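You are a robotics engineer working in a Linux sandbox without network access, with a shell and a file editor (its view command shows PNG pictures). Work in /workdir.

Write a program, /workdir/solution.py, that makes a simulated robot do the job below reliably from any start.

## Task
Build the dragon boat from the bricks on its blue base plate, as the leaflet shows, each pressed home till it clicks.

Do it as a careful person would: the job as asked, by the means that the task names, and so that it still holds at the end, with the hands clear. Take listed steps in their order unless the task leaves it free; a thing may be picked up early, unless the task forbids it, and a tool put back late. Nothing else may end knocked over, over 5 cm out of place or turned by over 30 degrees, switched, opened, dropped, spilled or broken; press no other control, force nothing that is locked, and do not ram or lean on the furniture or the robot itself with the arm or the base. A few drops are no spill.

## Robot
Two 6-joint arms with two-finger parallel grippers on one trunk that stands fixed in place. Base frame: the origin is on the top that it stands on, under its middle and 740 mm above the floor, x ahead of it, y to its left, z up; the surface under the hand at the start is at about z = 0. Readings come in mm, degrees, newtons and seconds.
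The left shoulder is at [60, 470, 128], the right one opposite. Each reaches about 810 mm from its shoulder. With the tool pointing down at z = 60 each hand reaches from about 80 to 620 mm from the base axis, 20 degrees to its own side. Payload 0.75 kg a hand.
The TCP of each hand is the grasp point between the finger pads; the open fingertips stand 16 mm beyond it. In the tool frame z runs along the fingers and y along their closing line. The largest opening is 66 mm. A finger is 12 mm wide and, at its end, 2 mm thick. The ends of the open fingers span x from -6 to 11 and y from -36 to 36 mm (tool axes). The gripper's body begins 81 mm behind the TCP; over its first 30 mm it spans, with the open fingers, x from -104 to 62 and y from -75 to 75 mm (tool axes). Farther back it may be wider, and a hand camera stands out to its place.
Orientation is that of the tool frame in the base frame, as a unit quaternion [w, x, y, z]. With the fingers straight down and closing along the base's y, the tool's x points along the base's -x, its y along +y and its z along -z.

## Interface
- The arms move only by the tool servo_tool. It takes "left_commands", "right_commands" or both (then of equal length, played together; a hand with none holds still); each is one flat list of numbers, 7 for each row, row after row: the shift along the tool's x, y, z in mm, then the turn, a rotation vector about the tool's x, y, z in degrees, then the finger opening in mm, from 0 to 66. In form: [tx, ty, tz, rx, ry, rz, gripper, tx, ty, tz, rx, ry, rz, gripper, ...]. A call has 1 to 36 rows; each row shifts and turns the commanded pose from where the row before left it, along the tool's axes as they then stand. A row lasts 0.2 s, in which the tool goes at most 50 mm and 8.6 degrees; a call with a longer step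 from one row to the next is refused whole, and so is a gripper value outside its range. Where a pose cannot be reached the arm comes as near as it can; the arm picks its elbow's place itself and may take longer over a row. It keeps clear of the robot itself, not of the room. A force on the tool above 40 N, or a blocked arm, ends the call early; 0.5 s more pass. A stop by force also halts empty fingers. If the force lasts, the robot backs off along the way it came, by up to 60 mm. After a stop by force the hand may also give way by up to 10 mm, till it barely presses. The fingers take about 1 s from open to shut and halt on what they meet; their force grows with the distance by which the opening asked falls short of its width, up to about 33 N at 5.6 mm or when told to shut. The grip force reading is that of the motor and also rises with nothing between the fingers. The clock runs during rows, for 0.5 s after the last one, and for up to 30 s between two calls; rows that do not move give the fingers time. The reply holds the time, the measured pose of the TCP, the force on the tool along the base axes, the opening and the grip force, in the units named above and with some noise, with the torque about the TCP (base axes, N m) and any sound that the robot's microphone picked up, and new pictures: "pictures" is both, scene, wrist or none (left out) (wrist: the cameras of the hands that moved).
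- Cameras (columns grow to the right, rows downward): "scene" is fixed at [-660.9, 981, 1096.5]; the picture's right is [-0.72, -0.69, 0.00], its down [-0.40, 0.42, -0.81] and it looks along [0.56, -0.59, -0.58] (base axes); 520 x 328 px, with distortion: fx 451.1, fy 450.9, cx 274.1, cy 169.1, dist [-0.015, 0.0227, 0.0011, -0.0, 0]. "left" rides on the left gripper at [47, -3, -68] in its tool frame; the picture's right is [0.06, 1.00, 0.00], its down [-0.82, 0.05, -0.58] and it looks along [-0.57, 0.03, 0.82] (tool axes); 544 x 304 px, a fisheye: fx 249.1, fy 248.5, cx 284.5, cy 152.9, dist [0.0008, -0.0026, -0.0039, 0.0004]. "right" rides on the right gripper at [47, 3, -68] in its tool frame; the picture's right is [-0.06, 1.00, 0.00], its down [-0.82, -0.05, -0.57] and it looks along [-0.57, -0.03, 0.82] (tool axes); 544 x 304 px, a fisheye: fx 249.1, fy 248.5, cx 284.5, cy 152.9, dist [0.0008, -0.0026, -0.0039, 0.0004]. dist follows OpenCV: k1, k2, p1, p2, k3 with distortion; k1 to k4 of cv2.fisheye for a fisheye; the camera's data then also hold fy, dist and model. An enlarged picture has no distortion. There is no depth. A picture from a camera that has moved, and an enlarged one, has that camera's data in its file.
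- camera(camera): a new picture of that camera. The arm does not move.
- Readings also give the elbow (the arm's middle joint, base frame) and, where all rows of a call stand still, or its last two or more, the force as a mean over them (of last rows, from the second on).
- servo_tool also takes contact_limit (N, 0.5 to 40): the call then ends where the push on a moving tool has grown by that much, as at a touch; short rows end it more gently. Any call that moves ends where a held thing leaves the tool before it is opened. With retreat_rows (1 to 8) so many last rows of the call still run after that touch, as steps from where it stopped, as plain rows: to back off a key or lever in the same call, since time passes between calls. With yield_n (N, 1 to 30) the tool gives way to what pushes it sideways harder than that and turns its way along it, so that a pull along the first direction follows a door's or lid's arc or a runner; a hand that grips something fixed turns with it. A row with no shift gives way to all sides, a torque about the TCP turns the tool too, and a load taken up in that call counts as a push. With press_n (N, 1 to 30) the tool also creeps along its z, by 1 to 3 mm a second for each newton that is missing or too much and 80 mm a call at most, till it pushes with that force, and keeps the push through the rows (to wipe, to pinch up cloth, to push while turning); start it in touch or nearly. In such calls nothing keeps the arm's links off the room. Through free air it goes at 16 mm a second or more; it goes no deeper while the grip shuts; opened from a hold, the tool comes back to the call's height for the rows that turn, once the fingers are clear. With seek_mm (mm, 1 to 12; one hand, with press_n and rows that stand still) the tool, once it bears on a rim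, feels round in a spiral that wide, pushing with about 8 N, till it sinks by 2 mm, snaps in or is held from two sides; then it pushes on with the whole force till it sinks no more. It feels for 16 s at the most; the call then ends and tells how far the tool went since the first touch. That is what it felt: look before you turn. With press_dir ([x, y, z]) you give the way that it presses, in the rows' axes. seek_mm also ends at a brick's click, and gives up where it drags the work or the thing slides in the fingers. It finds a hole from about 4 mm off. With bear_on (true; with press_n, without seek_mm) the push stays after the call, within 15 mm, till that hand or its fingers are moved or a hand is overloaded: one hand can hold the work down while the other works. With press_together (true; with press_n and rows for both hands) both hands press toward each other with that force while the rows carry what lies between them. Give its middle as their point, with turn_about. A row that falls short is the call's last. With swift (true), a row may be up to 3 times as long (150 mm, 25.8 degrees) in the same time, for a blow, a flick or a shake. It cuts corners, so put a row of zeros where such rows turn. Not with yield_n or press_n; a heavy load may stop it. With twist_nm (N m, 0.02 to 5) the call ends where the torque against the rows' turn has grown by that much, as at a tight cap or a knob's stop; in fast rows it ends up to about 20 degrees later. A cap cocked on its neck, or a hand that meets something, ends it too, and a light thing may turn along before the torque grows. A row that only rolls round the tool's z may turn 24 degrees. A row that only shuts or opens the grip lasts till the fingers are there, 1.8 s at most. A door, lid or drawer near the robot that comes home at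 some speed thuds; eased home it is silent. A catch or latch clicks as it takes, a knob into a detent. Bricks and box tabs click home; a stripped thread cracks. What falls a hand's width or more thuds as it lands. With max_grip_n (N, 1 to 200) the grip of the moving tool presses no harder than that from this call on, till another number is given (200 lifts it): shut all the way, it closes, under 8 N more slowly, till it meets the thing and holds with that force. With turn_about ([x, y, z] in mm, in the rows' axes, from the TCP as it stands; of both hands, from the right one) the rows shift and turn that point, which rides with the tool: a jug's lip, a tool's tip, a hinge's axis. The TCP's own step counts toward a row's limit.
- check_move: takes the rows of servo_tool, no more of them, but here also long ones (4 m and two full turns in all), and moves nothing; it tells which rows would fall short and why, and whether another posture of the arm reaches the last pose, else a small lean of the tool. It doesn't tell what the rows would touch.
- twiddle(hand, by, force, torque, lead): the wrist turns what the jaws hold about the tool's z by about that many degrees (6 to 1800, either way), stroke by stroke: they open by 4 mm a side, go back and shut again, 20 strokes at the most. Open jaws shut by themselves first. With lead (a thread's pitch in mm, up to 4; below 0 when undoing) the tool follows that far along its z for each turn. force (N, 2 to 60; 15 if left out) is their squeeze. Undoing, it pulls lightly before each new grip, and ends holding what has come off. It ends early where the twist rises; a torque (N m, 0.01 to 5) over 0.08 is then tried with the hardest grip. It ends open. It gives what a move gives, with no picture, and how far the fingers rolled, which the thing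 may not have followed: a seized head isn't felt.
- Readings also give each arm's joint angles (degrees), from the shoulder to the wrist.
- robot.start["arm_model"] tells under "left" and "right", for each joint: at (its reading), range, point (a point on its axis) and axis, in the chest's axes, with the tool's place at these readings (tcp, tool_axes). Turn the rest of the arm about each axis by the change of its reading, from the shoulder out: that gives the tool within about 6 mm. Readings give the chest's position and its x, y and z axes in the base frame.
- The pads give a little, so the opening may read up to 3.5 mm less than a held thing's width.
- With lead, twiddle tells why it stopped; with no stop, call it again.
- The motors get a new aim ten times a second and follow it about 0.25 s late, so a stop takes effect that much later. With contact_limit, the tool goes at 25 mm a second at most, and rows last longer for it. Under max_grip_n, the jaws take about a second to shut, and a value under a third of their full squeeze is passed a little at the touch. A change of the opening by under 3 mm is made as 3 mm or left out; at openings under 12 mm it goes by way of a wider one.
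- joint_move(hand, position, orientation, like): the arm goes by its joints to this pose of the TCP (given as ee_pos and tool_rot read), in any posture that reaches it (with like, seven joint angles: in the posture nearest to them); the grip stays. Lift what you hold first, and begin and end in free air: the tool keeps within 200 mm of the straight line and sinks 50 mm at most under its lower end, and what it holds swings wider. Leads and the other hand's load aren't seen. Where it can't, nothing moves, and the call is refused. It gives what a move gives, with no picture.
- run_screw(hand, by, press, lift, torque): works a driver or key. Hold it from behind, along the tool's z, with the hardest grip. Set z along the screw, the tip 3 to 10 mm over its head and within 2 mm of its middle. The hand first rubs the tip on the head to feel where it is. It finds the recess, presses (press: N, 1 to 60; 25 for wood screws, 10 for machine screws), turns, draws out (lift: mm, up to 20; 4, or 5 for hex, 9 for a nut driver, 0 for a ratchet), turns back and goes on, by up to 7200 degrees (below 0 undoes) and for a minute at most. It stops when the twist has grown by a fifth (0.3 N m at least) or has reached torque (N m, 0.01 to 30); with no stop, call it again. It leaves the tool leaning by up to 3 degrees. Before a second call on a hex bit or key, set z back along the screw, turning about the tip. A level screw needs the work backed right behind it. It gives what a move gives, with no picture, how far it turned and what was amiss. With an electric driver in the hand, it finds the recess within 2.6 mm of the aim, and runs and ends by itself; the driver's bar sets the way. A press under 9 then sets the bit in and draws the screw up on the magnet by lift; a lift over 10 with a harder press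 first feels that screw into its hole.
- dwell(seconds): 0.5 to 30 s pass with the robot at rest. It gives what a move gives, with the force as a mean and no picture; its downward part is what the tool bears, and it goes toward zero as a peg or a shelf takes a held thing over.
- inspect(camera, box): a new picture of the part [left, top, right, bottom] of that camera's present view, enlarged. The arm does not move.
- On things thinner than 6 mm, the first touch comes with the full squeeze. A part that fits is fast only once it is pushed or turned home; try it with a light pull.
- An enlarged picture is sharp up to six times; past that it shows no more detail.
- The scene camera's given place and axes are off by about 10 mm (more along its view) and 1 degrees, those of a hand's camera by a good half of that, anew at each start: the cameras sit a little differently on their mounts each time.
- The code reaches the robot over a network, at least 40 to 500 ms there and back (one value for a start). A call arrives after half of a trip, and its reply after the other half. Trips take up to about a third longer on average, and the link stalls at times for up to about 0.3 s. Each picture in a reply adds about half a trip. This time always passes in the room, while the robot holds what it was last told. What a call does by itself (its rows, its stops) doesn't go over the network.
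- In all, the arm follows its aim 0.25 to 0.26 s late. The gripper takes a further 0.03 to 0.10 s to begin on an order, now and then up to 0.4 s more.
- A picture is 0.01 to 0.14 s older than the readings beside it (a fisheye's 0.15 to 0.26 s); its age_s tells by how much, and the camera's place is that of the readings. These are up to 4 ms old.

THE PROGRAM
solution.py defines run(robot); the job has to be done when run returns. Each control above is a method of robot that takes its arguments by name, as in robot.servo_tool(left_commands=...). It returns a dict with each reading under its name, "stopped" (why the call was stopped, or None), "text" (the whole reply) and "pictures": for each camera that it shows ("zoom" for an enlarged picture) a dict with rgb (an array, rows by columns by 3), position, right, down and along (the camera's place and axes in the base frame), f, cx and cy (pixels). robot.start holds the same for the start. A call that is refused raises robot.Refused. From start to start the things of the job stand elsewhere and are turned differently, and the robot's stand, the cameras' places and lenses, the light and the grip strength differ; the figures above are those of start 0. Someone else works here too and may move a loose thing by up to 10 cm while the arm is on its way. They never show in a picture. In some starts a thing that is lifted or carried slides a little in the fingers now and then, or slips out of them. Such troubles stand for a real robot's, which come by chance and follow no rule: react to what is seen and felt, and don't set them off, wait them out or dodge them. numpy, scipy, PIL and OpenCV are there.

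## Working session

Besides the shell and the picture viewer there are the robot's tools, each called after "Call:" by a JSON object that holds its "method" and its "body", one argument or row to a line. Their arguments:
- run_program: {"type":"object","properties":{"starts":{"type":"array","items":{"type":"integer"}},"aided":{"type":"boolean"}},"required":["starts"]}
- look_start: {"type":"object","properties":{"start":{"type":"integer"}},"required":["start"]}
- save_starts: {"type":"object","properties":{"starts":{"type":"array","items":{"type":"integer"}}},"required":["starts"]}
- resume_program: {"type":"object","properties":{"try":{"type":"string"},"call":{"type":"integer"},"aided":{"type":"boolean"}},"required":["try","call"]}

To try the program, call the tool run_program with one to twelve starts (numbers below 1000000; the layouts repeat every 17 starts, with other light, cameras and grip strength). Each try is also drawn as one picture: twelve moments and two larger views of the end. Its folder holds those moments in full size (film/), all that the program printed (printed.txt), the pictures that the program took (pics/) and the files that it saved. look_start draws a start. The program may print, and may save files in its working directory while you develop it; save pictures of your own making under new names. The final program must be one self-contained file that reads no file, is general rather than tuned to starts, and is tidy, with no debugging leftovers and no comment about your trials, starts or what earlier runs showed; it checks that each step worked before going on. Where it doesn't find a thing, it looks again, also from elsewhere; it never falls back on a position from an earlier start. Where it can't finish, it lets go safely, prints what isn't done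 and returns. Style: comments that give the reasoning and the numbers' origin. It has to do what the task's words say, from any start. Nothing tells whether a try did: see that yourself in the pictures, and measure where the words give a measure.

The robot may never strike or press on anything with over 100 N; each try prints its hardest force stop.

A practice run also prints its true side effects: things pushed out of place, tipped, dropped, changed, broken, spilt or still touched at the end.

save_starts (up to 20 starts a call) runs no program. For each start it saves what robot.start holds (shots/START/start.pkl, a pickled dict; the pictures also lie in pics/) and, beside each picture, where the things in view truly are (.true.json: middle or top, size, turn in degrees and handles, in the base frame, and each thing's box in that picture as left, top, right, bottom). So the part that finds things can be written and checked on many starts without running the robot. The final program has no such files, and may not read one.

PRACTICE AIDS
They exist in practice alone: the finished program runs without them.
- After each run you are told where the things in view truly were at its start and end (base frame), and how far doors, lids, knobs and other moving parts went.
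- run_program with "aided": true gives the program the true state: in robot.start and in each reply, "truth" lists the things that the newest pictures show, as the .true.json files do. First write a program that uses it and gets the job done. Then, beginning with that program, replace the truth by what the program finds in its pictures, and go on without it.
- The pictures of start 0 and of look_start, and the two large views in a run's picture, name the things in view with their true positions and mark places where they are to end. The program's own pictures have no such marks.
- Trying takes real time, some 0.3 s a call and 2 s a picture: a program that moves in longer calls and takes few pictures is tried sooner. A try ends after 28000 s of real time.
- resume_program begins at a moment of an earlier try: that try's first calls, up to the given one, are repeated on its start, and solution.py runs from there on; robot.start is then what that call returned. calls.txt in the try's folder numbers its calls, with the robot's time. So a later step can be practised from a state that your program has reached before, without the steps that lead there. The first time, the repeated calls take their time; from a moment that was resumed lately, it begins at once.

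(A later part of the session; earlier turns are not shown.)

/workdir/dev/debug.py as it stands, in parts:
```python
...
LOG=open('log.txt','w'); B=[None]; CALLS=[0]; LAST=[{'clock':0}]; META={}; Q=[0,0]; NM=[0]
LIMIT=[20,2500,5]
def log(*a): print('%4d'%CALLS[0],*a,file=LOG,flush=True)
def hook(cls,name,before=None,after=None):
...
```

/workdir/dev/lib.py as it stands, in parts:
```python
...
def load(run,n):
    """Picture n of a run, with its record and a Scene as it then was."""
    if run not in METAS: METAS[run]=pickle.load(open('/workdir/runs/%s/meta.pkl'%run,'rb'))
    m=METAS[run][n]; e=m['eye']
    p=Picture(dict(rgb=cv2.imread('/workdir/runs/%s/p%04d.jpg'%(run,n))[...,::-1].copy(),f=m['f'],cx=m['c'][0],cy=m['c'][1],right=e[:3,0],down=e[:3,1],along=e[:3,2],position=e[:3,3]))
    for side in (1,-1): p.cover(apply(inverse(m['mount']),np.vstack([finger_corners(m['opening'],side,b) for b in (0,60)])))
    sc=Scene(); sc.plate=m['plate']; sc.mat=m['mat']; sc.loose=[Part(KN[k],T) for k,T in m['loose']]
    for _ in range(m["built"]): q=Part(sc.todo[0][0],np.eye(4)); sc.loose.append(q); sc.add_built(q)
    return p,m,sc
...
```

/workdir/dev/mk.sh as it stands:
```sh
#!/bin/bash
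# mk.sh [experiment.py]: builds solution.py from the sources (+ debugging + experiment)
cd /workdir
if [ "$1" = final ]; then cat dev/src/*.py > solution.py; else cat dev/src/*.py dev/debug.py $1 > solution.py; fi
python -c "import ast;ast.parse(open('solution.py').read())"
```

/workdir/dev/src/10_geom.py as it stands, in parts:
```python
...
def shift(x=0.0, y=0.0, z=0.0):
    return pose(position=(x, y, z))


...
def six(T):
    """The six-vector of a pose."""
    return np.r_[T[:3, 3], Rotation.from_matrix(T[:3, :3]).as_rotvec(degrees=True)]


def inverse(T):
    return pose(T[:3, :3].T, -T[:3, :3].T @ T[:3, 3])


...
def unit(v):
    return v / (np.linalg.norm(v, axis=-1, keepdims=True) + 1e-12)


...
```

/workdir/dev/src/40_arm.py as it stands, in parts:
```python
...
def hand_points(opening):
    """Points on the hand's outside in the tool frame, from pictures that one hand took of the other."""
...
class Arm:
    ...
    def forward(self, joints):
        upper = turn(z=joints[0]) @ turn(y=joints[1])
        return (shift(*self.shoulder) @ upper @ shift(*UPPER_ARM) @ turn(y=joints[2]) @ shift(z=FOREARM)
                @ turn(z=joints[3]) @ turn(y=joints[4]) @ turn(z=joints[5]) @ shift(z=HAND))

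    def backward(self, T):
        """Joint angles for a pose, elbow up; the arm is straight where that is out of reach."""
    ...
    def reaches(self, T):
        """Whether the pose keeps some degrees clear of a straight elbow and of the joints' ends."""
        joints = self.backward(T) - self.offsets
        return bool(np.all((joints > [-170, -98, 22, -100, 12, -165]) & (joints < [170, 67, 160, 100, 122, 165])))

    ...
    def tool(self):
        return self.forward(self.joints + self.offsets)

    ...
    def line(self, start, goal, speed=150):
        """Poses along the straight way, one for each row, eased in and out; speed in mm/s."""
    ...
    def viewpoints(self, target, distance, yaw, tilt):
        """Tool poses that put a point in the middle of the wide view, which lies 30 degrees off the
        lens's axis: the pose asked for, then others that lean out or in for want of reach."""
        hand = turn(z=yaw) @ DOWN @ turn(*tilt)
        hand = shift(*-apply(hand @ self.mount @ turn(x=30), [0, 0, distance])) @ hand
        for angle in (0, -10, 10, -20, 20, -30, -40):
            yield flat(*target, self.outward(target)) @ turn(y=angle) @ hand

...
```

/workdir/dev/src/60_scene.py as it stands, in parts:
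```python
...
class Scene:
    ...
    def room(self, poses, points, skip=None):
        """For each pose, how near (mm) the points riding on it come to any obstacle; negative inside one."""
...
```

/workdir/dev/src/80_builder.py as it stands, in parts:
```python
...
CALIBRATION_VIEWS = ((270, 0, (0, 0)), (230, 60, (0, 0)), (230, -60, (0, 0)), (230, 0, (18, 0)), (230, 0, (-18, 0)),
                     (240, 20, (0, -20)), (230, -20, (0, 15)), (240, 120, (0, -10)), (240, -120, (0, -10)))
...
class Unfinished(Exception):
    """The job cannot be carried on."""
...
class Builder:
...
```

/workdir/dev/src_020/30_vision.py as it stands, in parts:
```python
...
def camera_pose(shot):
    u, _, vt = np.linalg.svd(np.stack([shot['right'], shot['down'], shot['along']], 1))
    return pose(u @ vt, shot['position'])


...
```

```bash
cd /workdir && cat > tmp/t3.py <<'E'
exec(open('/workdir/dev/lib.py').read())
class R: pass
st=pickle.load(open('shots/0/start.pkl','rb')); r=R(); r.start=st; b=Builder(r)
def ok(arm,target,d,yaw,tilt):
    return any(arm.reaches(T) and T[2,3]>90 and b.scene.room([T],hand_points(66))[0]>20 for T in arm.viewpoints(target,d,yaw,tilt))
for p in ([159,-115],[159,148],[147,-92],[221,0],[200,-60],[150,-150],[240,-120],[260,0],[157,25]):
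    out=[]
    for arm in b.arms:
        for d in (0,50,80):
            t=np.r_[p,9.]; t=t+d*unit(arm.shoulder-t)*[1,1,0]
            out.append(''.join('x' if ok(arm,t,*v) else '.' for v in CALIBRATION_VIEWS))
    print(p,out)
E
python tmp/t3.py
cat > dev/exp/mount.py <<'E'
LIMIT[:]=[0,2600,6]
def _b(link,control,**k): pass
def _a(r,link,control,**k):
    if control=='inspect':
        arm=[a for a in B[0].arms if a.side==k['camera']][0]
        eye=camera_pose(r['pictures']['zoom']); M=inverse(arm.forward(arm.joints))@eye
        print(arm.side,np.round(M[:3,3],2).tolist(),np.round(six(inverse(arm.given_mount)@M)[3:],2).tolist(),np.round(arm.given_mount[:3,3],2).tolist(),[x for x in r if x not in('pictures','text')] if CALLS[0]<6 else '',file=LOG,flush=True)
hook(Link,'call',after=_a)
def survey(s): raise Unfinished('x')
Builder.survey=survey
E
dev/mk.sh dev/exp/mount.py
```

```text
[159, -115] ['.x.x...x.', '.x.x....x', 'xx.x....x', 'xxxxxxxxx', 'xxxxxxxxx', 'xxxxxxxxx']
[159, 148] ['xxxxxxxxx', 'xxxxxxxxx', 'xxxxxxxxx', 'x.x.xxx..', 'x.x.xxx..', '..x.xxxx.']
[147, -92] ['.x.x....x', '.x.x....x', 'xx.x.x.xx', 'xxxxxxxxx', 'xxxxxxxxx', 'xxxxxxxxx']
[221, 0] ['xxxxxxxxx', 'xxxxxxxxx', 'xxxxxxxxx', 'xxxxxxxxx', 'xxxxxxxxx', 'xxxxxxxxx']
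[200, -60] ['xxxx.xxxx', 'xxxx.xxxx', 'xxxx.xxxx', 'xxxxxxxxx', 'xxxxxxxxx', 'xxxxxxxxx']
[150, -150] ['xx.x..x..', '.x.x.....', '.x.x....x', 'xxxxxxxxx', 'xxxxxxxxx', 'xxxxxxxxx']
[240, -120] ['xxxx.xxxx', 'xxxx.xxxx', 'xxxx.xxxx', 'xxxxxxxxx', 'xxxxxxxxx', 'xxxxxxxxx']
[260, 0] ['xxxxxxxxx', 'xxxxxxxxx', 'xxxxxxxxx', 'xxxxxxxxx', 'xxxxxxxxx', 'xxxxxxxxx']
[157, 25] ['xxxx.x.xx', 'xxxxxx.xx', 'xxxxxxxxx', 'x.x.xxxxx', 'xxx.xxxxx', 'xxx.xxxxx']
```

Call:
{"method": "run_program", "body": {
  "starts": [21,25]
}}

```text
start 21: the program ran to its end; ended at 197 s after 83 calls; force stops 0; side effects: none; picture: runs/023_start21/film.png
truly, at the start (base frame, mm): blue base plate middle [154.0, -22.0, 13.0], turned -101.0 degrees; red two-by-four brick middle [314.0, 146.0, 21.0], turned 89.0 degrees; red two-by-two brick middle [312.0, -89.0, 21.0], turned -134.0 degrees; red two-by-four brick middle [227.0, 141.0, 21.0], turned -12.0 degrees; yellow two-by-four brick middle [315.0, -271.0, 21.0], turned 87.0 degrees; yellow two-by-four brick middle [448.0, -193.0, 21.0], turned 104.0 degrees; yellow two-by-four brick middle [303.0, -350.0, 21.0], turned -149.0 degrees; brown two-by-six building plate middle [187.0, -349.0, 14.0], turned 11.0 degrees; brown two-by-six building plate middle [374.0, -139.0, 14.0], turned 90.0 degrees; white two-by-two brick middle [345.0, 303.0, 21.0], turned 155.0 degrees; white two-by-two brick middle [392.0, -58.0, 21.0], turned 95.0 degrees; green two-by-two brick middle [354.0, 51.0, 21.0], turned -88.0 degrees; green two-by-two brick middle [222.0, 237.0, 21.0], turned -51.0 degrees; beige round brick middle [305.0, -163.0, 21.0], turned 154.0 degrees; beige round brick middle [452.0, -122.0, 21.0], turned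 -87.0 degrees; green two-by-two sloped brick middle [430.0, 209.0, 21.0], turned 27.0 degrees
truly, at the end (base frame, mm): blue base plate middle [154.0, -22.0, 13.0], turned -101.0 degrees; red two-by-four brick middle [314.0, 146.0, 21.0], turned 89.0 degrees; red two-by-two brick middle [312.0, -89.0, 21.0], turned -134.0 degrees; red two-by-four brick middle [227.0, 141.0, 21.0], turned -12.0 degrees; yellow two-by-four brick middle [315.0, -271.0, 21.0], turned 87.0 degrees; yellow two-by-four brick middle [448.0, -193.0, 21.0], turned 104.0 degrees; yellow two-by-four brick middle [303.0, -350.0, 21.0], turned -149.0 degrees; brown two-by-six building plate middle [187.0, -349.0, 14.0], turned 11.0 degrees; brown two-by-six building plate middle [374.0, -139.0, 14.0], turned 90.0 degrees; white two-by-two brick middle [345.0, 303.0, 21.0], turned 155.0 degrees; white two-by-two brick middle [392.0, -58.0, 21.0], turned 95.0 degrees; green two-by-two brick middle [354.0, 51.0, 21.0], turned -88.0 degrees; green two-by-two brick middle [222.0, 237.0, 21.0], turned -51.0 degrees; beige round brick middle [305.0, -163.0, 21.0], turned 154.0 degrees; beige round brick middle [452.0, -122.0, 21.0], turned -87.0 degrees; green two-by-two sloped brick middle [430.0, 209.0, 21.0], turned 27.0 degrees
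d).
Trying again: a call was refused (row 1 steps farther than a row can; nothing moved).
Trying again: a call was refused (row 1 steps farther than a row can; nothing moved).
Trying again: a call was refused (row 1 steps farther than a row can; nothing moved).
Trying again: a call was refused (row 1 steps farther than a row can; nothing moved).
Trying again: a call was refused (row 1 steps farther than a row can; nothing moved).
Trying again: a call was refused (row 1 steps farther than a row can; nothing moved).
Trying again: a call was refused (row 1 steps farther than a row can; nothing moved).
Trying again: a call was refused (row 1 steps farther than a row can; nothing moved).
Trying again: a call was refused (row 1 steps farther than a row can; nothing moved).
Trying again: a call was refused (row 1 steps farther than a row can; nothing moved).
Trying again: a call was refused (row 1 steps farther than a row can; nothing moved).
Trying again: a call was refused (row 1 steps farther than a row can; nothing moved).
Trying again: a call was refused (row 1 steps farther than a row can; nothing moved).
Trying again: a call was refused (row 1 steps farther than a row can; nothing moved).
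Trying again: a call was refused (row 1 steps farther than a row can; nothing moved).
Trying again: a call was refused (row 1 steps farther than a row can; nothing moved).
Trying again: a call was refused (row 1 steps farther than a row can; nothing moved).
Trying again: a call was refused (row 1 steps farther than a row can; nothing moved).
Trying again: a call was refused (row 1 steps farther than a row can; nothing moved).
Trying again: a call was refused (row 1 steps farther than a row can; nothing moved).
Trying again: a call was refused (row 1 steps farther than a row can; nothing moved).
Trying again: a call was refused (row 1 steps farther than a row can; nothing moved).
Trying again: a call was refused (row 1 steps farther than a row can; nothing moved).
Not finished: too many tries have come to nothing.
Still to be put on: red 2x4 brick, red 2x2 brick, red 2x4 brick, yellow 2x4 brick, yellow 2x4 brick, yellow 2x4 brick, brown 2x6 plate, brown 2x6 plate, green 2x2 brick, white 2x2 brick, white 2x2 brick, green 2x2 brick, green 2x2 slope, beige round brick, beige round brick, green 2x2 brick, orange 1x2 brick, red 2x3 brick, green 2x3 slope, orange 1x2 brick.
The right hand stays where it is: a call was refused (row 1 steps farther than a row can; nothing moved).

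start 25: the program ran to its end; ended at 175 s after 54 calls; force stops 0; side effects: none; picture: runs/023_start25/film.png
truly, at the start (base frame, mm): blue base plate middle [186.0, 27.0, 14.0], turned 117.0 degrees; red two-by-four brick middle [371.0, 151.0, 21.0], turned 92.0 degrees; red two-by-two brick middle [338.0, -150.0, 21.0], turned -79.0 degrees; red two-by-four brick middle [222.0, 185.0, 21.0], turned 7.0 degrees; yellow two-by-four brick middle [428.0, -155.0, 21.0], turned 173.0 degrees; yellow two-by-four brick middle [433.0, -54.0, 21.0], turned 144.0 degrees; yellow two-by-four brick middle [406.0, -227.0, 21.0], turned -11.0 degrees; brown two-by-six building plate middle [190.0, -140.0, 14.0], turned -15.0 degrees; brown two-by-six building plate middle [367.0, -71.0, 14.0], turned 90.0 degrees; white two-by-two brick middle [179.0, 354.0, 21.0], turned -168.0 degrees; white two-by-two brick middle [361.0, 74.0, 21.0], turned -170.0 degrees; green two-by-two brick middle [318.0, -21.0, 21.0], turned 4.0 degrees; green two-by-two brick middle [240.0, 317.0, 21.0], turned 170.0 degrees; beige round brick middle [440.0, 135.0, 21.0], turned -55.0 degrees; beige round brick middle [366.0, 21.0, 21.0], turned 91.0 degrees; green two-by-two sloped brick middle [326.0, 347.0, 21.0], turned -160.0 degrees
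truly, at the end (base frame, mm): blue base plate middle [186.0, 27.0, 14.0], turned 117.0 degrees; red two-by-four brick middle [371.0, 151.0, 21.0], turned 92.0 degrees; red two-by-two brick middle [338.0, -150.0, 21.0], turned -79.0 degrees; red two-by-four brick middle [222.0, 185.0, 21.0], turned 7.0 degrees; yellow two-by-four brick middle [428.0, -155.0, 21.0], turned 173.0 degrees; yellow two-by-four brick middle [433.0, -54.0, 21.0], turned 144.0 degrees; yellow two-by-four brick middle [406.0, -227.0, 21.0], turned -11.0 degrees; brown two-by-six building plate middle [190.0, -140.0, 14.0], turned -15.0 degrees; brown two-by-six building plate middle [367.0, -71.0, 14.0], turned 90.0 degrees; white two-by-two brick middle [179.0, 354.0, 21.0], turned -168.0 degrees; white two-by-two brick middle [361.0, 74.0, 21.0], turned -170.0 degrees; green two-by-two brick middle [318.0, -21.0, 21.0], turned 4.0 degrees; green two-by-two brick middle [240.0, 317.0, 21.0], turned 170.0 degrees; beige round brick middle [440.0, 135.0, 21.0], turned -55.0 degrees; beige round brick middle [366.0, 21.0, 21.0], turned 91.0 degrees; green two-by-two sloped brick middle [326.0, 347.0, 21.0], turned -160.0 degrees
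Not finished: x.
Still to be put on: red 2x4 brick, red 2x2 brick, red 2x4 brick, yellow 2x4 brick, yellow 2x4 brick, yellow 2x4 brick, brown 2x6 plate, brown 2x6 plate, green 2x2 brick, white 2x2 brick, white 2x2 brick, green 2x2 brick, green 2x2 slope, beige round brick, beige round brick, green 2x2 brick, orange 1x2 brick, red 2x3 brick, green 2x3 slope, orange 1x2 brick.
```

```bash
cd /workdir && cut -c1-260 runs/023_start21/log.txt | head -34; cut -c1-200 runs/023_start25/log.txt; sed -n 48,64p runs/023_start21/calls.txt | cut -c1-400
```

```text
left [46.66, -2.93, -68.25] [-0.07, 0.14, 0.12] [46.77, -3.0, -68.33] ['stopped', '1.47 times; it has an f, cx and cy of its own']
left [46.77, -3.0, -68.43] [-0.01, -0.0, 0.01] [46.77, -3.0, -68.33] 
right [46.64, 1.77, -68.93] [0.01, -0.09, 0.01] [45.92, 2.28, -68.9] 
right [45.92, 2.28, -68.9] [-0.0, -0.0, 0.0] [45.92, 2.28, -68.9] 
left [46.62, -2.55, -68.36] [-0.02, 0.07, 0.13] [46.77, -3.0, -68.33] 
left [46.9, -2.81, -68.34] [-0.09, 0.16, 0.19] [46.77, -3.0, -68.33] 
  17 find_boat [ 163.   -30.9    7.1    7.9   -7.5 -102.7]
left [46.93, -2.58, -68.08] [-0.13, 0.1, 0.2] [46.77, -3.0, -68.33] 
left [46.99, -2.77, -68.41] [-0.03, -0.04, 0.09] [46.77, -3.0, -68.33] 
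left [46.75, -2.39, -68.25] [-0.1, 0.03, 0.23] [46.77, -3.0, -68.33] 
left [47.17, -2.89, -68.04] [-0.09, 0.2, 0.24] [46.77, -3.0, -68.33] 
left [46.91, -2.72, -68.06] [0.08, 0.01, 0.04] [46.77, -3.0, -68.33] 
left [47.48, -2.76, -68.09] [0.14, 0.18, 0.33] [46.77, -3.0, -68.33] 
right [47.3, 1.7, -69.1] [0.11, -0.04, -0.01] [45.92, 2.28, -68.9] 
right [48.5, 2.26, -69.3] [0.05, 0.15, 0.18] [45.92, 2.28, -68.9] 
right [46.34, 1.67, -69.18] [0.01, -0.03, -0.05] [45.92, 2.28, -68.9] 
right [47.45, 1.8, -69.55] [0.09, 0.03, -0.01] [45.92, 2.28, -68.9] 
right [47.52, 1.78, -68.91] [0.11, -0.01, 0.01] [45.92, 2.28, -68.9] 
right [47.17, 1.41, -69.07] [0.09, -0.06, -0.06] [45.92, 2.28, -68.9] 
right [47.63, 3.6, -69.18] [-0.05, 0.17, 0.01] [45.92, 2.28, -68.9] 
  59   !! call a call was refused (row 1 steps farther than a row can; nothing moved)
  60   !! call a call was refused (row 1 steps farther than a row can; nothing moved)
  61   !! call a call was refused (row 1 steps farther than a row can; nothing moved)
  62   !! call a call was refused (row 1 steps farther than a row can; nothing moved)
  63   !! call a call was refused (row 1 steps farther than a row can; nothing moved)
  64   !! call a call was refused (row 1 steps farther than a row can; nothing moved)
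  65   !! call a call was refused (row 1 steps farther than a row can; nothing moved)
  66   !! call a call was refused (row 1 steps farther than a row can; nothing moved)
  67   !! call a call was refused (row 1 steps farther than a row can; nothing moved)
  68   !! call a call was refused (row 1 steps farther than a row can; nothing moved)
  69   !! call a call was refused (row 1 steps farther than a row can; nothing moved)
  70   !! call a call was refused (row 1 steps farther than a row can; nothing moved)
  71   !! call a call was refused (row 1 steps farther than a row can; nothing moved)
  72   !! call a call was refused (row 1 steps farther than a row can; nothing moved)
left [47.15, -2.71, -68.17] [0.1, -0.06, -0.02] [46.74, -2.57, -68.3] ['stopped', '1.47 times; it has an f, cx and cy of its own']
left [46.74, -2.57, -68.4] [-0.01, -0.0, 0.0] [46.74, -2.57, -68.3] ['stopped', '1.78 times; it has an f, cx and cy of its own']
right [46.02, 2.72, -68.68] [-0.03, -0.04, 0.07] [46.34, 3.46, -68.82] 
right [46.34, 3.46, -68.82] [-0.01, 0.0, 0.0] [46.34, 3.46, -68.82] 
left [46.88, -2.71, -68.34] [0.03, -0.08, 0.06] [46.74, -2.57, -68.3] 
  12 find_boat [172.6  27.5  12.1  -2.3   1.6 -68.3]
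left [46.8, -2.75, -68.39] [0.14, -0.03, 0.07] [46.74, -2.57, -68.3] 
left [47.01, -2.72, -68.21] [-0.0, -0.05, 0.03] [46.74, -2.57, -68.3] 
left [47.34, -2.58, -68.25] [-0.01, -0.22, 0.01] [46.74, -2.57, -68.3] 
left [46.85, -2.56, -68.43] [0.15, -0.04, -0.01] [46.74, -2.57, -68.3] 
left [47.05, -2.7, -68.52] [0.17, -0.08, 0.0] [46.74, -2.57, -68.3] 
left [47.31, -2.55, -68.16] [0.05, -0.23, 0.05] [46.74, -2.57, -68.3] 
left [46.81, -2.83, -68.46] [-0.08, -0.18, 0.08] [46.74, -2.57, -68.3] 
left [47.04, -2.94, -68.39] [0.03, -0.18, -0.06] [46.74, -2.57, -68.3] 
right [46.26, 2.26, -68.92] [-0.04, -0.05, 0.04] [46.34, 3.46, -68.82] 
right [47.31, 2.09, -68.61] [-0.14, -0.09, -0.05] [46.34, 3.46, -68.82] 
right [46.39, 3.14, -68.71] [-0.04, -0.02, 0.02] [46.34, 3.46, -68.82] 
right [46.41, 2.44, -68.81] [-0.09, 0.0, -0.03] [46.34, 3.46, -68.82] 
right [46.48, 1.97, -68.39] [-0.17, -0.06, -0.04] [46.34, 3.46, -68.82] 
right [46.4, 2.57, -69.24] [0.08, -0.01, 0.01] [46.34, 3.46, -68.82] 
right [47.46, 2.59, -68.52] [-0.06, -0.15, 0.02] [46.34, 3.46, -68.82] 
right [46.94, 3.53, -68.88] [0.0, 0.02, 0.04] [46.34, 3.46, -68.82] 
  52 calibrated [182.9  28.3   8.8  -0.1   0.2 -63. ] [array([-0.9,  0.4, -0.2,  1.9,  0.2, -5.7]), array([ 0.8,  0.2, -0.1, -1.1, -0.1, -3.1])]
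  54 cpu 8 t174
48 151.7 s inspect
49 157.1 s servo_tool
50 157.4 s inspect
51 161.4 s servo_tool
52 169.6 s servo_tool
53 171.0 s servo_tool
54 174.2 s servo_tool
55 174.6 s inspect
56 178.7 s servo_tool
57 186.8 s servo_tool
58 187.8 s servo_tool
```

```bash
cd /workdir && cat > tmp/t4.py <<'E'
exec(open('/workdir/dev/lib.py').read())
import re
for run in ('023_start21','023_start25'):
    M=pickle.load(open('runs/%s/meta.pkl'%run,'rb')); ms=[M[k] for k in sorted(M)]
    L=[l for l in open('runs/%s/log.txt'%run) if l.startswith(('left','right'))]
    for side in ('left','right'):
        A=[];b=[]
        for i,(l,m) in enumerate(zip(L,ms)):
            if m['side']!=side or i in (1,3): continue
            p=np.array(eval(l[l.index('['):l.index(']')+1])); R=m['tool'][:3,:3]
            A.append(np.c_[np.eye(3),R.T]); b.append(p)
        A=np.vstack(A); b=np.concatenate(b); x=np.linalg.lstsq(A,b,rcond=None)[0]
        print(run,side,x,'res',np.std(A@x-b).round(2),'raw',(b.reshape(-1,3)-b.reshape(-1,3).mean(0)).std().round(2))
    print(ms[-1]['tool'],ms[-1]['offsets'],sorted(M)[-1])
E
python tmp/t4.py; ls runs/023_start21/film
```

```text
023_start21 left [ 47.12  -2.75 -68.67   0.19  -0.31  -0.43] res 0.12 raw 0.19
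023_start21 right [ 47.05   2.76 -68.76   1.06  -0.63   0.23] res 0.16 raw 0.52
[[  0.94   0.32  -0.1  141.17]
 [  0.34  -0.9    0.27 -82.09]
 [  0.    -0.29  -0.96 159.63]
 [  0.     0.     0.     1.  ]] [ 0.44  0.34  0.   -1.26  0.68 -0.02] 55
023_start25 left [ 47.02  -2.79 -68.37   0.14   0.06  -0.04] res 0.13 raw 0.14
023_start25 right [ 47.02   2.79 -68.25   0.6    0.47   0.51] res 0.17 raw 0.4
[[ -0.71   0.69   0.13 174.43]
 [  0.68   0.73  -0.12  29.06]
 [ -0.17   0.01  -0.98 176.95]
 [  0.     0.     0.     1.  ]] [ 0.78  0.18 -0.1  -1.13 -0.12 -3.06] 52
00_0s.png
01_14s.png
02_26s.png
03_42s.png
04_57s.png
05_76s.png
06_91s.png
07_110s.png
08_130s.png
09_157s.png
10_179s.png
11_197s.png
```

View /workdir/runs/023_start21/film.png

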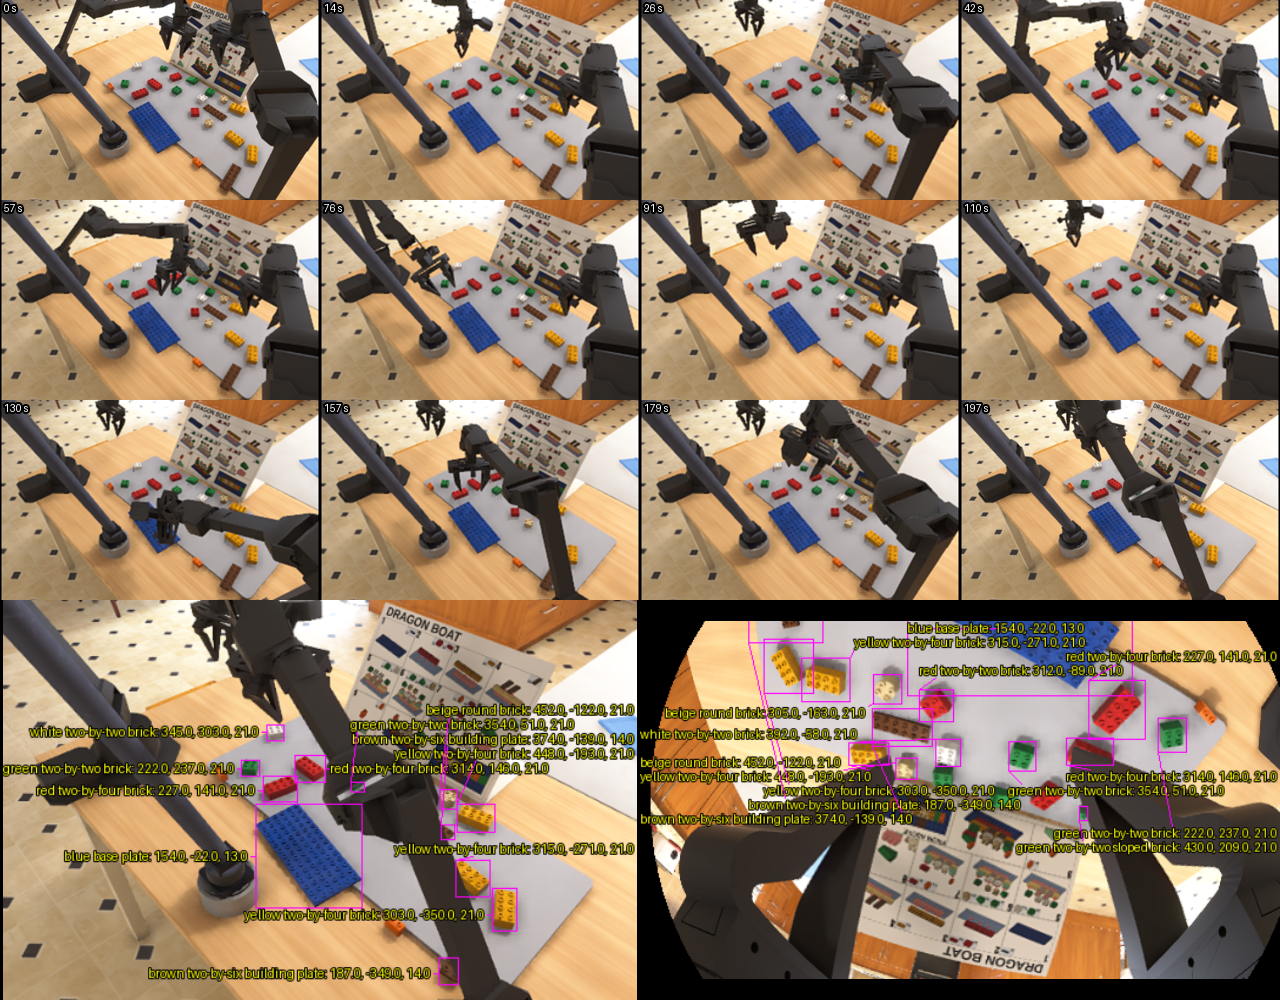

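```bash
cd /workdir && cat > tmp/t5.py <<'E'
exec(open('/workdir/dev/lib.py').read())
class R: pass
st=pickle.load(open('shots/21/start.pkl','rb')); r=R(); r.start=st; b=Builder(r)
p,m,sc=load('023_start21',55); b.scene=sc; arm=b.arms[1]; arm.offsets=m['offsets']; arm.mount=m['mount']; arm.joints=arm.backward(m['tool'])-arm.offsets
print(arm.joints)
for goal in arm.viewpoints(sc.plate[:3,3],*CALIBRATION_VIEWS[-1]):
    if arm.reaches(goal) and goal[2,3]>90 and sc.room([goal],hand_points(66))[0]>20: break
print(goal,arm.backward(goal))
for height in np.arange(min(arm.tool[2, 3], goal[2, 3]), 330, 16):
    up, over = (shift(z=max(0, height - T[2, 3])) @ T for T in (arm.tool, goal))
    L=[up] + arm.line(up, over, 80)
    print(int(height),sc.room(L,hand_points(66)).min().round(1),''.join('x' if arm.reaches(T) else '.' for T in L))
E
python tmp/t5.py
```

```text
[  72.75   -0.6   105.25   12.55   61.16 -130.83]
[[ -0.74   0.66   0.1  159.3 ]
 [  0.62   0.73  -0.28   4.63]
 [ -0.26  -0.15  -0.95 169.67]
 [  0.     0.     0.     1.  ]] [ 81.41  40.32  41.57  -8.56 113.34 119.93]
159 -24.0 xxxxxxxxxxxxxxxxxxxxxxxxxxxxxxxxxxxxxxxxxxxxxxxxxxxxx
175 -24.0 xxxxxxxxxxxxxxxxxxxxxxxxxxxxxxxxxxxxxxxxxxxxxxxxxxxxx
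191 -24.0 xxxxxxxxxxxxxxxxxxxxxxxxxxxxxxxxxxxxxxxxxxxxxxxxxxxxx
207 -24.1 xxxxxxxxxxxxxxxxxxxxxxxxxxxxxxxxxxxxxxxxxxxxxxxxxxxx.
223 -22.7 xxxxxxxxxxxxxxxxxxxxxxxxxxxxxxxxxxxxxxxxxxxxxxxx....
239 -22.7 xxxxxxxxxxxxxxxxxxxxxxxxxxxxxxxxxxxxxxxxxxxxx.......
255 -22.7 xxxxxxxxxxxxxxxxxxxxxxxxxxxxxxxxxxxxxxxxxx..........
271 -22.7 xxxxxxxxxxxxxxxxxxxxxxxxxxxxxxxxxxxxxxxx............
287 -22.8 xxxxxxxxxxxxxxxxxxxxxxxxxxxxxxxxxxxxxx..............
303 -21.1 xxxxxxxxxxxxxxxxxxxxxxxxxxxxxxxxxxx................
319 -21.2 xxxxxxxxxxxxxxxxxxxxxxxxxxxxxxxxx..................
```

```bash
cd /workdir && python -c "
import pickle
st=pickle.load(open('shots/21/start.pkl','rb'))
for j in st['arm_model']['left']['joints'] if 'joints' in st['arm_model']['left'] else st['arm_model']['left']: print(j)
"; cat dev/src/10_geom.py; grep -n "given_mount" dev/src/*.py
```

```text
at
range
point
axis
slides
tcp
tool_axes
import itertools

import cv2
import numpy as np
from scipy.optimize import least_squares
from scipy.spatial.transform import Rotation


# ---------------------------------------------------------------- rigid poses
# A pose is a 4x4 matrix; lengths are mm, and angles degrees unless said otherwise.

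def pose(rotation=np.eye(3), position=(0, 0, 0)):
    T = np.eye(4)
    T[:3, :3], T[:3, 3] = rotation, position
    return T


def shift(x=0.0, y=0.0, z=0.0):
    return pose(position=(x, y, z))


def turn(x=0.0, y=0.0, z=0.0):
    return pose(Rotation.from_rotvec([x, y, z], degrees=True).as_matrix())


def nudge(v):
    """The pose of a six-vector: shift, then rotation vector."""
    return shift(*v[:3]) @ turn(*v[3:])


def six(T):
    """The six-vector of a pose."""
    return np.r_[T[:3, 3], Rotation.from_matrix(T[:3, :3]).as_rotvec(degrees=True)]


def inverse(T):
    return pose(T[:3, :3].T, -T[:3, :3].T @ T[:3, 3])


def apply(T, points):
    return np.asarray(points, float) @ T[:3, :3].T + T[:3, 3]


def unit(v):
    return v / (np.linalg.norm(v, axis=-1, keepdims=True) + 1e-12)


def norm(v):
    return np.linalg.norm(v, axis=-1)


def wrap(angle):
    return (angle + 180) % 360 - 180


def heading(T):
    return np.degrees(np.arctan2(T[1, 0], T[0, 0]))


def lean(T):
    """Angle between a pose's z and the vertical."""
    return np.degrees(np.arccos(np.clip(T[2, 2], -1, 1)))


def flat(x, y, z, yaw):
    return shift(x, y, z) @ turn(z=yaw)


def off_by(T, goal):
    """How far a pose is from its goal. A degree counts as a millimetre, as it moves the end of a long
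    brick nearly that much; height matters less."""
    return norm(six(inverse(goal) @ T) * [1, 1, 0.6, 1, 1, 1])
dev/src/40_arm.py:80:        self.given_mount = inverse(self.forward(self.joints)) @ camera_pose(link.robot.start['pictures'][side])
dev/src/40_arm.py:81:        self.mount = self.finger_mount = self.given_mount
dev/src/40_arm.py:241:        self.joints = self.backward(picture.eye @ inverse(self.given_mount))
dev/src/50_calibrate.py:8:    given = inverse(arm.given_mount)
```

```bash
cd /workdir && python -c "
import pickle
st=pickle.load(open('shots/21/start.pkl','rb'))
for s in ('left','right'): print(st['arm_model'][s]['range'],st['arm_model'][s]['at'])
"; cat dev/src/35_recognise.py dev/src/36_toppled.py
```

```text
[[-175.0, 175.0], [-104.0, 70.0], [0.0, 0.0], [2.0, 178.0], [-175.0, 175.0], [-105.0, 126.0], [-175.0, 175.0]] [55.01, 33.43, 0.0, 43.13, 0.12, 104.86, 54.62]
[[-175.0, 175.0], [-104.0, 70.0], [0.0, 0.0], [2.0, 178.0], [-175.0, 175.0], [-105.0, 126.0], [-175.0, 175.0]] [49.08, -0.71, 0.0, 73.74, 0.02, 108.14, 48.81]


# ---------------------------------------------------------------- recognising parts
MAT = 9.0       # height of the mat's top


def stud_marks(picture, height):
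    """Points of a level plane where the picture shows a stud's rim: light between a darker hole and wall."""
    scale, size = 2.0, len(picture.rgb) - 1     # pixels a mm in the view from straight above
    border = picture.on_level([(u, v) for u in (0, size / 2, size) for v in (0, size / 2, size)], height)[:, :2]
    low, high = border.min(0), border.max(0)
    plane = np.array([[1 / scale, 0, low[0]], [0, 1 / scale, low[1]], [0, 0, height], [0, 0, 1]])
    lens = np.array([[picture.f, 0, picture.centre[0]], [0, picture.f, picture.centre[1]], [0, 0, 1]])
    above = cv2.warpPerspective(np.log(picture.levels[..., 3]), lens @ inverse(picture.eye)[:3] @ plane,
                                tuple(int(v) for v in (high - low) * scale), borderMode=cv2.BORDER_REPLICATE,
                                flags=cv2.INTER_LINEAR | cv2.WARP_INVERSE_MAP)
    slopes = [cv2.Sobel(above, cv2.CV_32F, *order) * scale / 8 for order in ((1, 0), (0, 1))]
    steepness = np.hypot(*slopes) + 0.05
    y, x = np.mgrid[-12:13, -12:13] / scale
    radius = np.hypot(x, y) + 1e-9
    inner, outer = (np.exp(-0.5 * ((radius - r) / 0.4) ** 2) for r in (HOLE_R, STUD_R))
    ring = (inner / inner.sum() - outer / outer.sum()) / 2
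    score = sum(cv2.filter2D(slope / steepness, -1, ring * along / radius) for slope, along in zip(slopes, (x, y)))
    v, u = np.nonzero((score == cv2.dilate(score, np.ones((27, 27)))) & (score > 0.35))
    marks = np.c_[low + np.c_[u, v] / scale, np.full(len(u), height)]
    return marks[picture.shows(apply(inverse(picture.eye), marks))]


# Ranges of hue (degrees), saturation and value. They overlap, for the light varies; shape decides.
COLOURS = {'red': ((-25, 13), (0.45, 1), (0.15, 2)), 'orange': ((13, 37), (0.4, 1), (0.5, 2)),
           'brown': ((12, 37), (0.3, 1), (0.1, 0.7)), 'yellow': ((33, 65), (0.38, 1), (0.4, 2)),
           'beige': ((20, 100), (0.08, 0.5), (0.45, 2)), 'white': ((-60, 300), (0, 0.22), (0.5, 2)),
           'green': ((95, 170), (0.3, 1), (0.08, 2)), 'blue': ((195, 250), (0.4, 1), (0.1, 2)),
           'grey': ((-60, 300), (0, 0.22), (0.15, 2))}


def has_colour(rgb, name):
    """Which of the RGB values may be of that colour; the lamps' warm cast is taken out first."""
    hsv = cv2.cvtColor((rgb / [275, 255, 235]).astype(np.float32).reshape(1, -1, 3), cv2.COLOR_RGB2HSV)[0]
    hsv[:, 0] = (hsv[:, 0] + 60) % 360 - 60
    low, high = np.array(COLOURS[name]).T
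    return np.all((hsv >= low) & (hsv <= high), axis=1).reshape(rgb.shape[:-1])


def stud_grids(marks):
    """Groups marks that stand on one grid. Yields each group as {(column, row): index}."""
    left = set(range(len(marks)))
    gaps = norm(marks[:, None] - marks)
    for a, b in sorted(np.argwhere(np.abs(gaps - PITCH) < 3), key=lambda pair: abs(gaps[tuple(pair)] - PITCH)):
        if a not in left or b not in left:
            continue
        step = (marks[b] - marks[a])[:2]
        grid, todo = {(0, 0): a}, [(0, 0)]
        left.remove(a)
        while todo:
            i, j = todo.pop()
            for di, dj in ((1, 0), (-1, 0), (0, 1), (0, -1)):
                misses = norm(marks[:, :2] - marks[grid[i, j], :2] - di * step - dj * step[::-1] * [-1, 1])
                best = misses.argmin()
                if misses[best] < 4.5 and best in left and (i + di, j + dj) not in grid:
                    grid[i + di, j + dj] = best
                    left.remove(best)
                    todo.append((i + di, j + dj))
        yield grid


def matches(kind, grid):
    """The ways to lay a kind's studs on a grid of marks, as (studs, indices of their marks)."""
    cells = np.round((kind.studs[:, :2] - kind.studs[0, :2]) / PITCH).astype(int)
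    ways = []
    for quarter in range(4 // len(kind.turns)):
        turned = np.round(cells @ turn(z=90 * quarter)[:2, :2].T).astype(int)
        for offset in {tuple(np.array(mark) - cell) for mark in grid for cell in turned}:
            ways.append([(n, grid[key]) for n, key in enumerate(map(tuple, turned + offset)) if key in grid])
    most = max(map(len, ways))
    if most < max(2, 0.6 * len(cells), 0.34 * len(grid)):
        return []
    return [(kind.studs[[n for n, _ in way]], [index for _, index in way]) for way in ways if len(way) == most]


def pose_from_studs(picture, studs, pixels, floor):
    """The pose (base frame) of a part at about the height `floor` whose studs show at those pixels."""
    seen = picture.on_level(pixels, floor + studs[0, 2])
    a, b = ((p - p.mean(0)) @ [1, 1j, 0] for p in (studs, seen))
    level = shift(*seen.mean(0)) @ turn(z=np.angle((b * a.conj()).sum(), deg=True))
    studs, middle = studs - studs.mean(0), studs.mean(0)

    def misses(v):      # a mark is good to 0.6 pixels; the part may stand 10 mm and 10 degrees off the level
        return np.r_[(picture.pixels(apply(level @ nudge(v), studs)) - pixels).ravel() / 0.6, v / 10]

    return level @ nudge(least_squares(misses, np.zeros(6)).x) @ shift(*-middle)


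def fit_in_place(picture, shape, T, spread, **options):
    """`fit` for a pose in the base frame."""
    T, quality = fit(picture, shape, inverse(picture.eye) @ T, spread, **options)
    return picture.eye @ T, quality


def in_view(picture, kind, T):
    """The share of a part's outline that the picture takes in."""
    return picture.shows(apply(inverse(picture.eye) @ T, kind.outline)).mean()


def rim_colours(picture, marks):
    """The colours round each mark's rim."""
    angle = np.linspace(0, 2 * np.pi, 12, endpoint=False)
    rim = np.c_[np.cos(angle), np.sin(angle), 0 * angle] * (HOLE_R + STUD_R) / 2
    return picture.sample(picture.rgb, picture.pixels(marks[:, None] + rim))


def recognise(picture, kinds, floor=MAT, known=np.zeros((0, 3))):
    """The upright parts of those kinds that the picture shows whole, as (kind, pose, quality).

    They are sought at about the height `floor`; the studs at the points `known` are passed over.
    """
    height = floor + np.mean([kind.studs[0, 2] for kind in kinds])
    marks = stud_marks(picture, height)
    marks = marks[np.all(norm(marks[:, None] - picture.on_level(picture.pixels(known), height)) > 2.5, axis=1)]
    found = []
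    for grid in stud_grids(marks):
        rgb = np.median(rim_colours(picture, marks[list(grid.values())]), (0, 1))
        tried = []
        for kind in kinds:
            for studs, indices in matches(kind, grid) if has_colour(rgb, kind.colour) else []:
                T = pose_from_studs(picture, studs, picture.pixels(marks[indices]), floor)
                T, quality = fit_in_place(picture, kind, T, (10, 10, 10, 10, 10, 10))
                # Studs left over speak against a kind: the end of a long brick fits a short one quite well.
                tried.append((quality - 0.3 * (1 - len(studs) / len(grid)), kind, T, quality))
        if tried:
            _, kind, T, quality = max(tried, key=lambda entry: entry[0])
            if quality > 0.5 and in_view(picture, kind, T) > (0.8 if kind is BASE else 0.93):
                found.append((kind, T, quality))
    return found


# ---------------------------------------------------------------- bricks that do not stand upright

def edge_map(picture):
    """The picture's edges as complex numbers: their strength (0 to 1), and twice the angle of their
    normal, so that light-to-dark and dark-to-light are alike."""
    levels = np.log(picture.levels[..., :3])
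    du, dv = (cv2.Sobel(levels, cv2.CV_32F, *order) / 8 for order in ((1, 0), (0, 1)))
    doubled = ((du + 1j * dv) ** 2).mean(2)
    return doubled / (np.abs(doubled) + 0.02 ** 2) * picture.free


def blur(values, sigma):
    return cv2.GaussianBlur(values.real, (0, 0), sigma) + 1j * cv2.GaussianBlur(values.imag, (0, 0), sigma)


def grown(mask, pixels):
    return cv2.dilate(mask.astype(np.uint8), np.ones((2 * pixels + 1,) * 2)) > 0


def outline_mask(picture, kind, T):
    """The pixels that a part at that pose (base frame) covers."""
    mask = np.zeros_like(picture.free)
    hull = cv2.convexHull(np.clip(picture.pixels(apply(T, kind.extremes)), -9000, 9000).astype(np.int32))
    return cv2.fillConvexPoly(mask, hull, 1) > 0


def strays(edges, scale):
    """Pixels round which edges run in more than one direction, as a brick's do and a wood grain's or the
    mat's do not; the likeliest first. `scale` is in pixels a mm."""
    sigma = 9 * scale
    cornered = cv2.GaussianBlur(np.abs(edges), (0, 0), sigma) - np.abs(blur(edges, sigma))
    v, u = np.nonzero((cornered == cv2.dilate(cornered, np.ones((int(4 * sigma),) * 2))) & (cornered > 0.05))
    return np.c_[u, v][np.argsort(-cornered[v, u])]


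def sides(kind, count=160):
    """Attitudes that turn each side of a part toward -z, about 16 degrees apart; like sides are left out."""
    steps = np.arange(count) + 0.5
    polar, azimuth = np.degrees(np.arccos(1 - 2 * steps / count)), steps * 137.5 % 360   # a Fibonacci spiral
    return [turn(y=180 - p) @ turn(z=-a) for p, a in zip(polar, azimuth) if a < 360 / len(kind.turns)]


def rough_poses(picture, kind, edges, point, count=24):
    """The poses (camera's frame) within 20 mm of a point at which the kind's edges meet most of those given."""
    sight = pose(Rotation.align_vectors([point], [[0, 0, 1]])[0].as_matrix(), point)
    scale, size = picture.f / point[2], len(edges)
    shifts = np.round(np.mgrid[-20:21:2, -20:21:2].reshape(2, -1).T * scale).astype(int)
    edges = np.pad(blur(edges, 1.1 * scale), size).ravel()
    rolls = np.array([turn(z=a) for a in range(0, 360, 10)])
    found = []
    for side in sides(kind):
        poses = sight @ rolls @ side @ shift(z=-kind.height / 2)
        index = visible_edges(picture, kind, poses[0])
        index = index[~kind.bright[index].any(1) | (index % 3 == 0)][::2]
        here, ahead = (picture.project(points @ poses[:, :3, :3].transpose(0, 2, 1) + poses[:, None, :3, 3])
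                       for points in (kind.points[index], (kind.points + 0.1 * kind.along)[index]))
        cells = (np.clip(here, -size / 2, 1.5 * size).round().astype(int) + size) @ [1, 3 * size]
        normals = -(unit(ahead - here) @ [1, -1j]) ** 2
        # An edge that is not there counts against a pose, or the side with most edges would always win.
        scores = (edges[cells[:, None] + (shifts @ [1, 3 * size])[:, None]] @ normals[..., None])[..., 0].real
        scores -= 0.15 * len(index)
        for roll in np.argsort(-scores.max(1))[:3]:
            found.append((scores[roll].max(), shift(*shifts[scores[roll].argmax()] / scale) @ poses[roll]))
    return [T for _, T in sorted(found, key=lambda entry: -entry[0])[:count]]


def match_anyhow(picture, kind, edges, colour, points):
    """The best pose for a part that lies in any attitude near one of the points, and its quality.
    `colour` marks the pixels that may be its own."""
    best = (0, None, 0)
    for point in points:
        for T in rough_poses(picture, kind, edges, apply(inverse(picture.eye), point)):
            T, quality = fit(picture, kind, T, (10,) * 6, (2.5, 2, 1.5, 1.0, 0.7, 0.5))
            # A wrong pose finds up to 45 % of its edges by chance; what it finds beyond that counts.
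            merit, T = (quality - 0.45) * len(visible_edges(picture, kind, T)), picture.eye @ T
            if (quality > 0.6 and merit > best[0] and in_view(picture, kind, T) > 0.9
                    and colour[outline_mask(picture, kind, T)].mean() > 0.5):
                best = (merit, T, quality)
    return best[1:]
```

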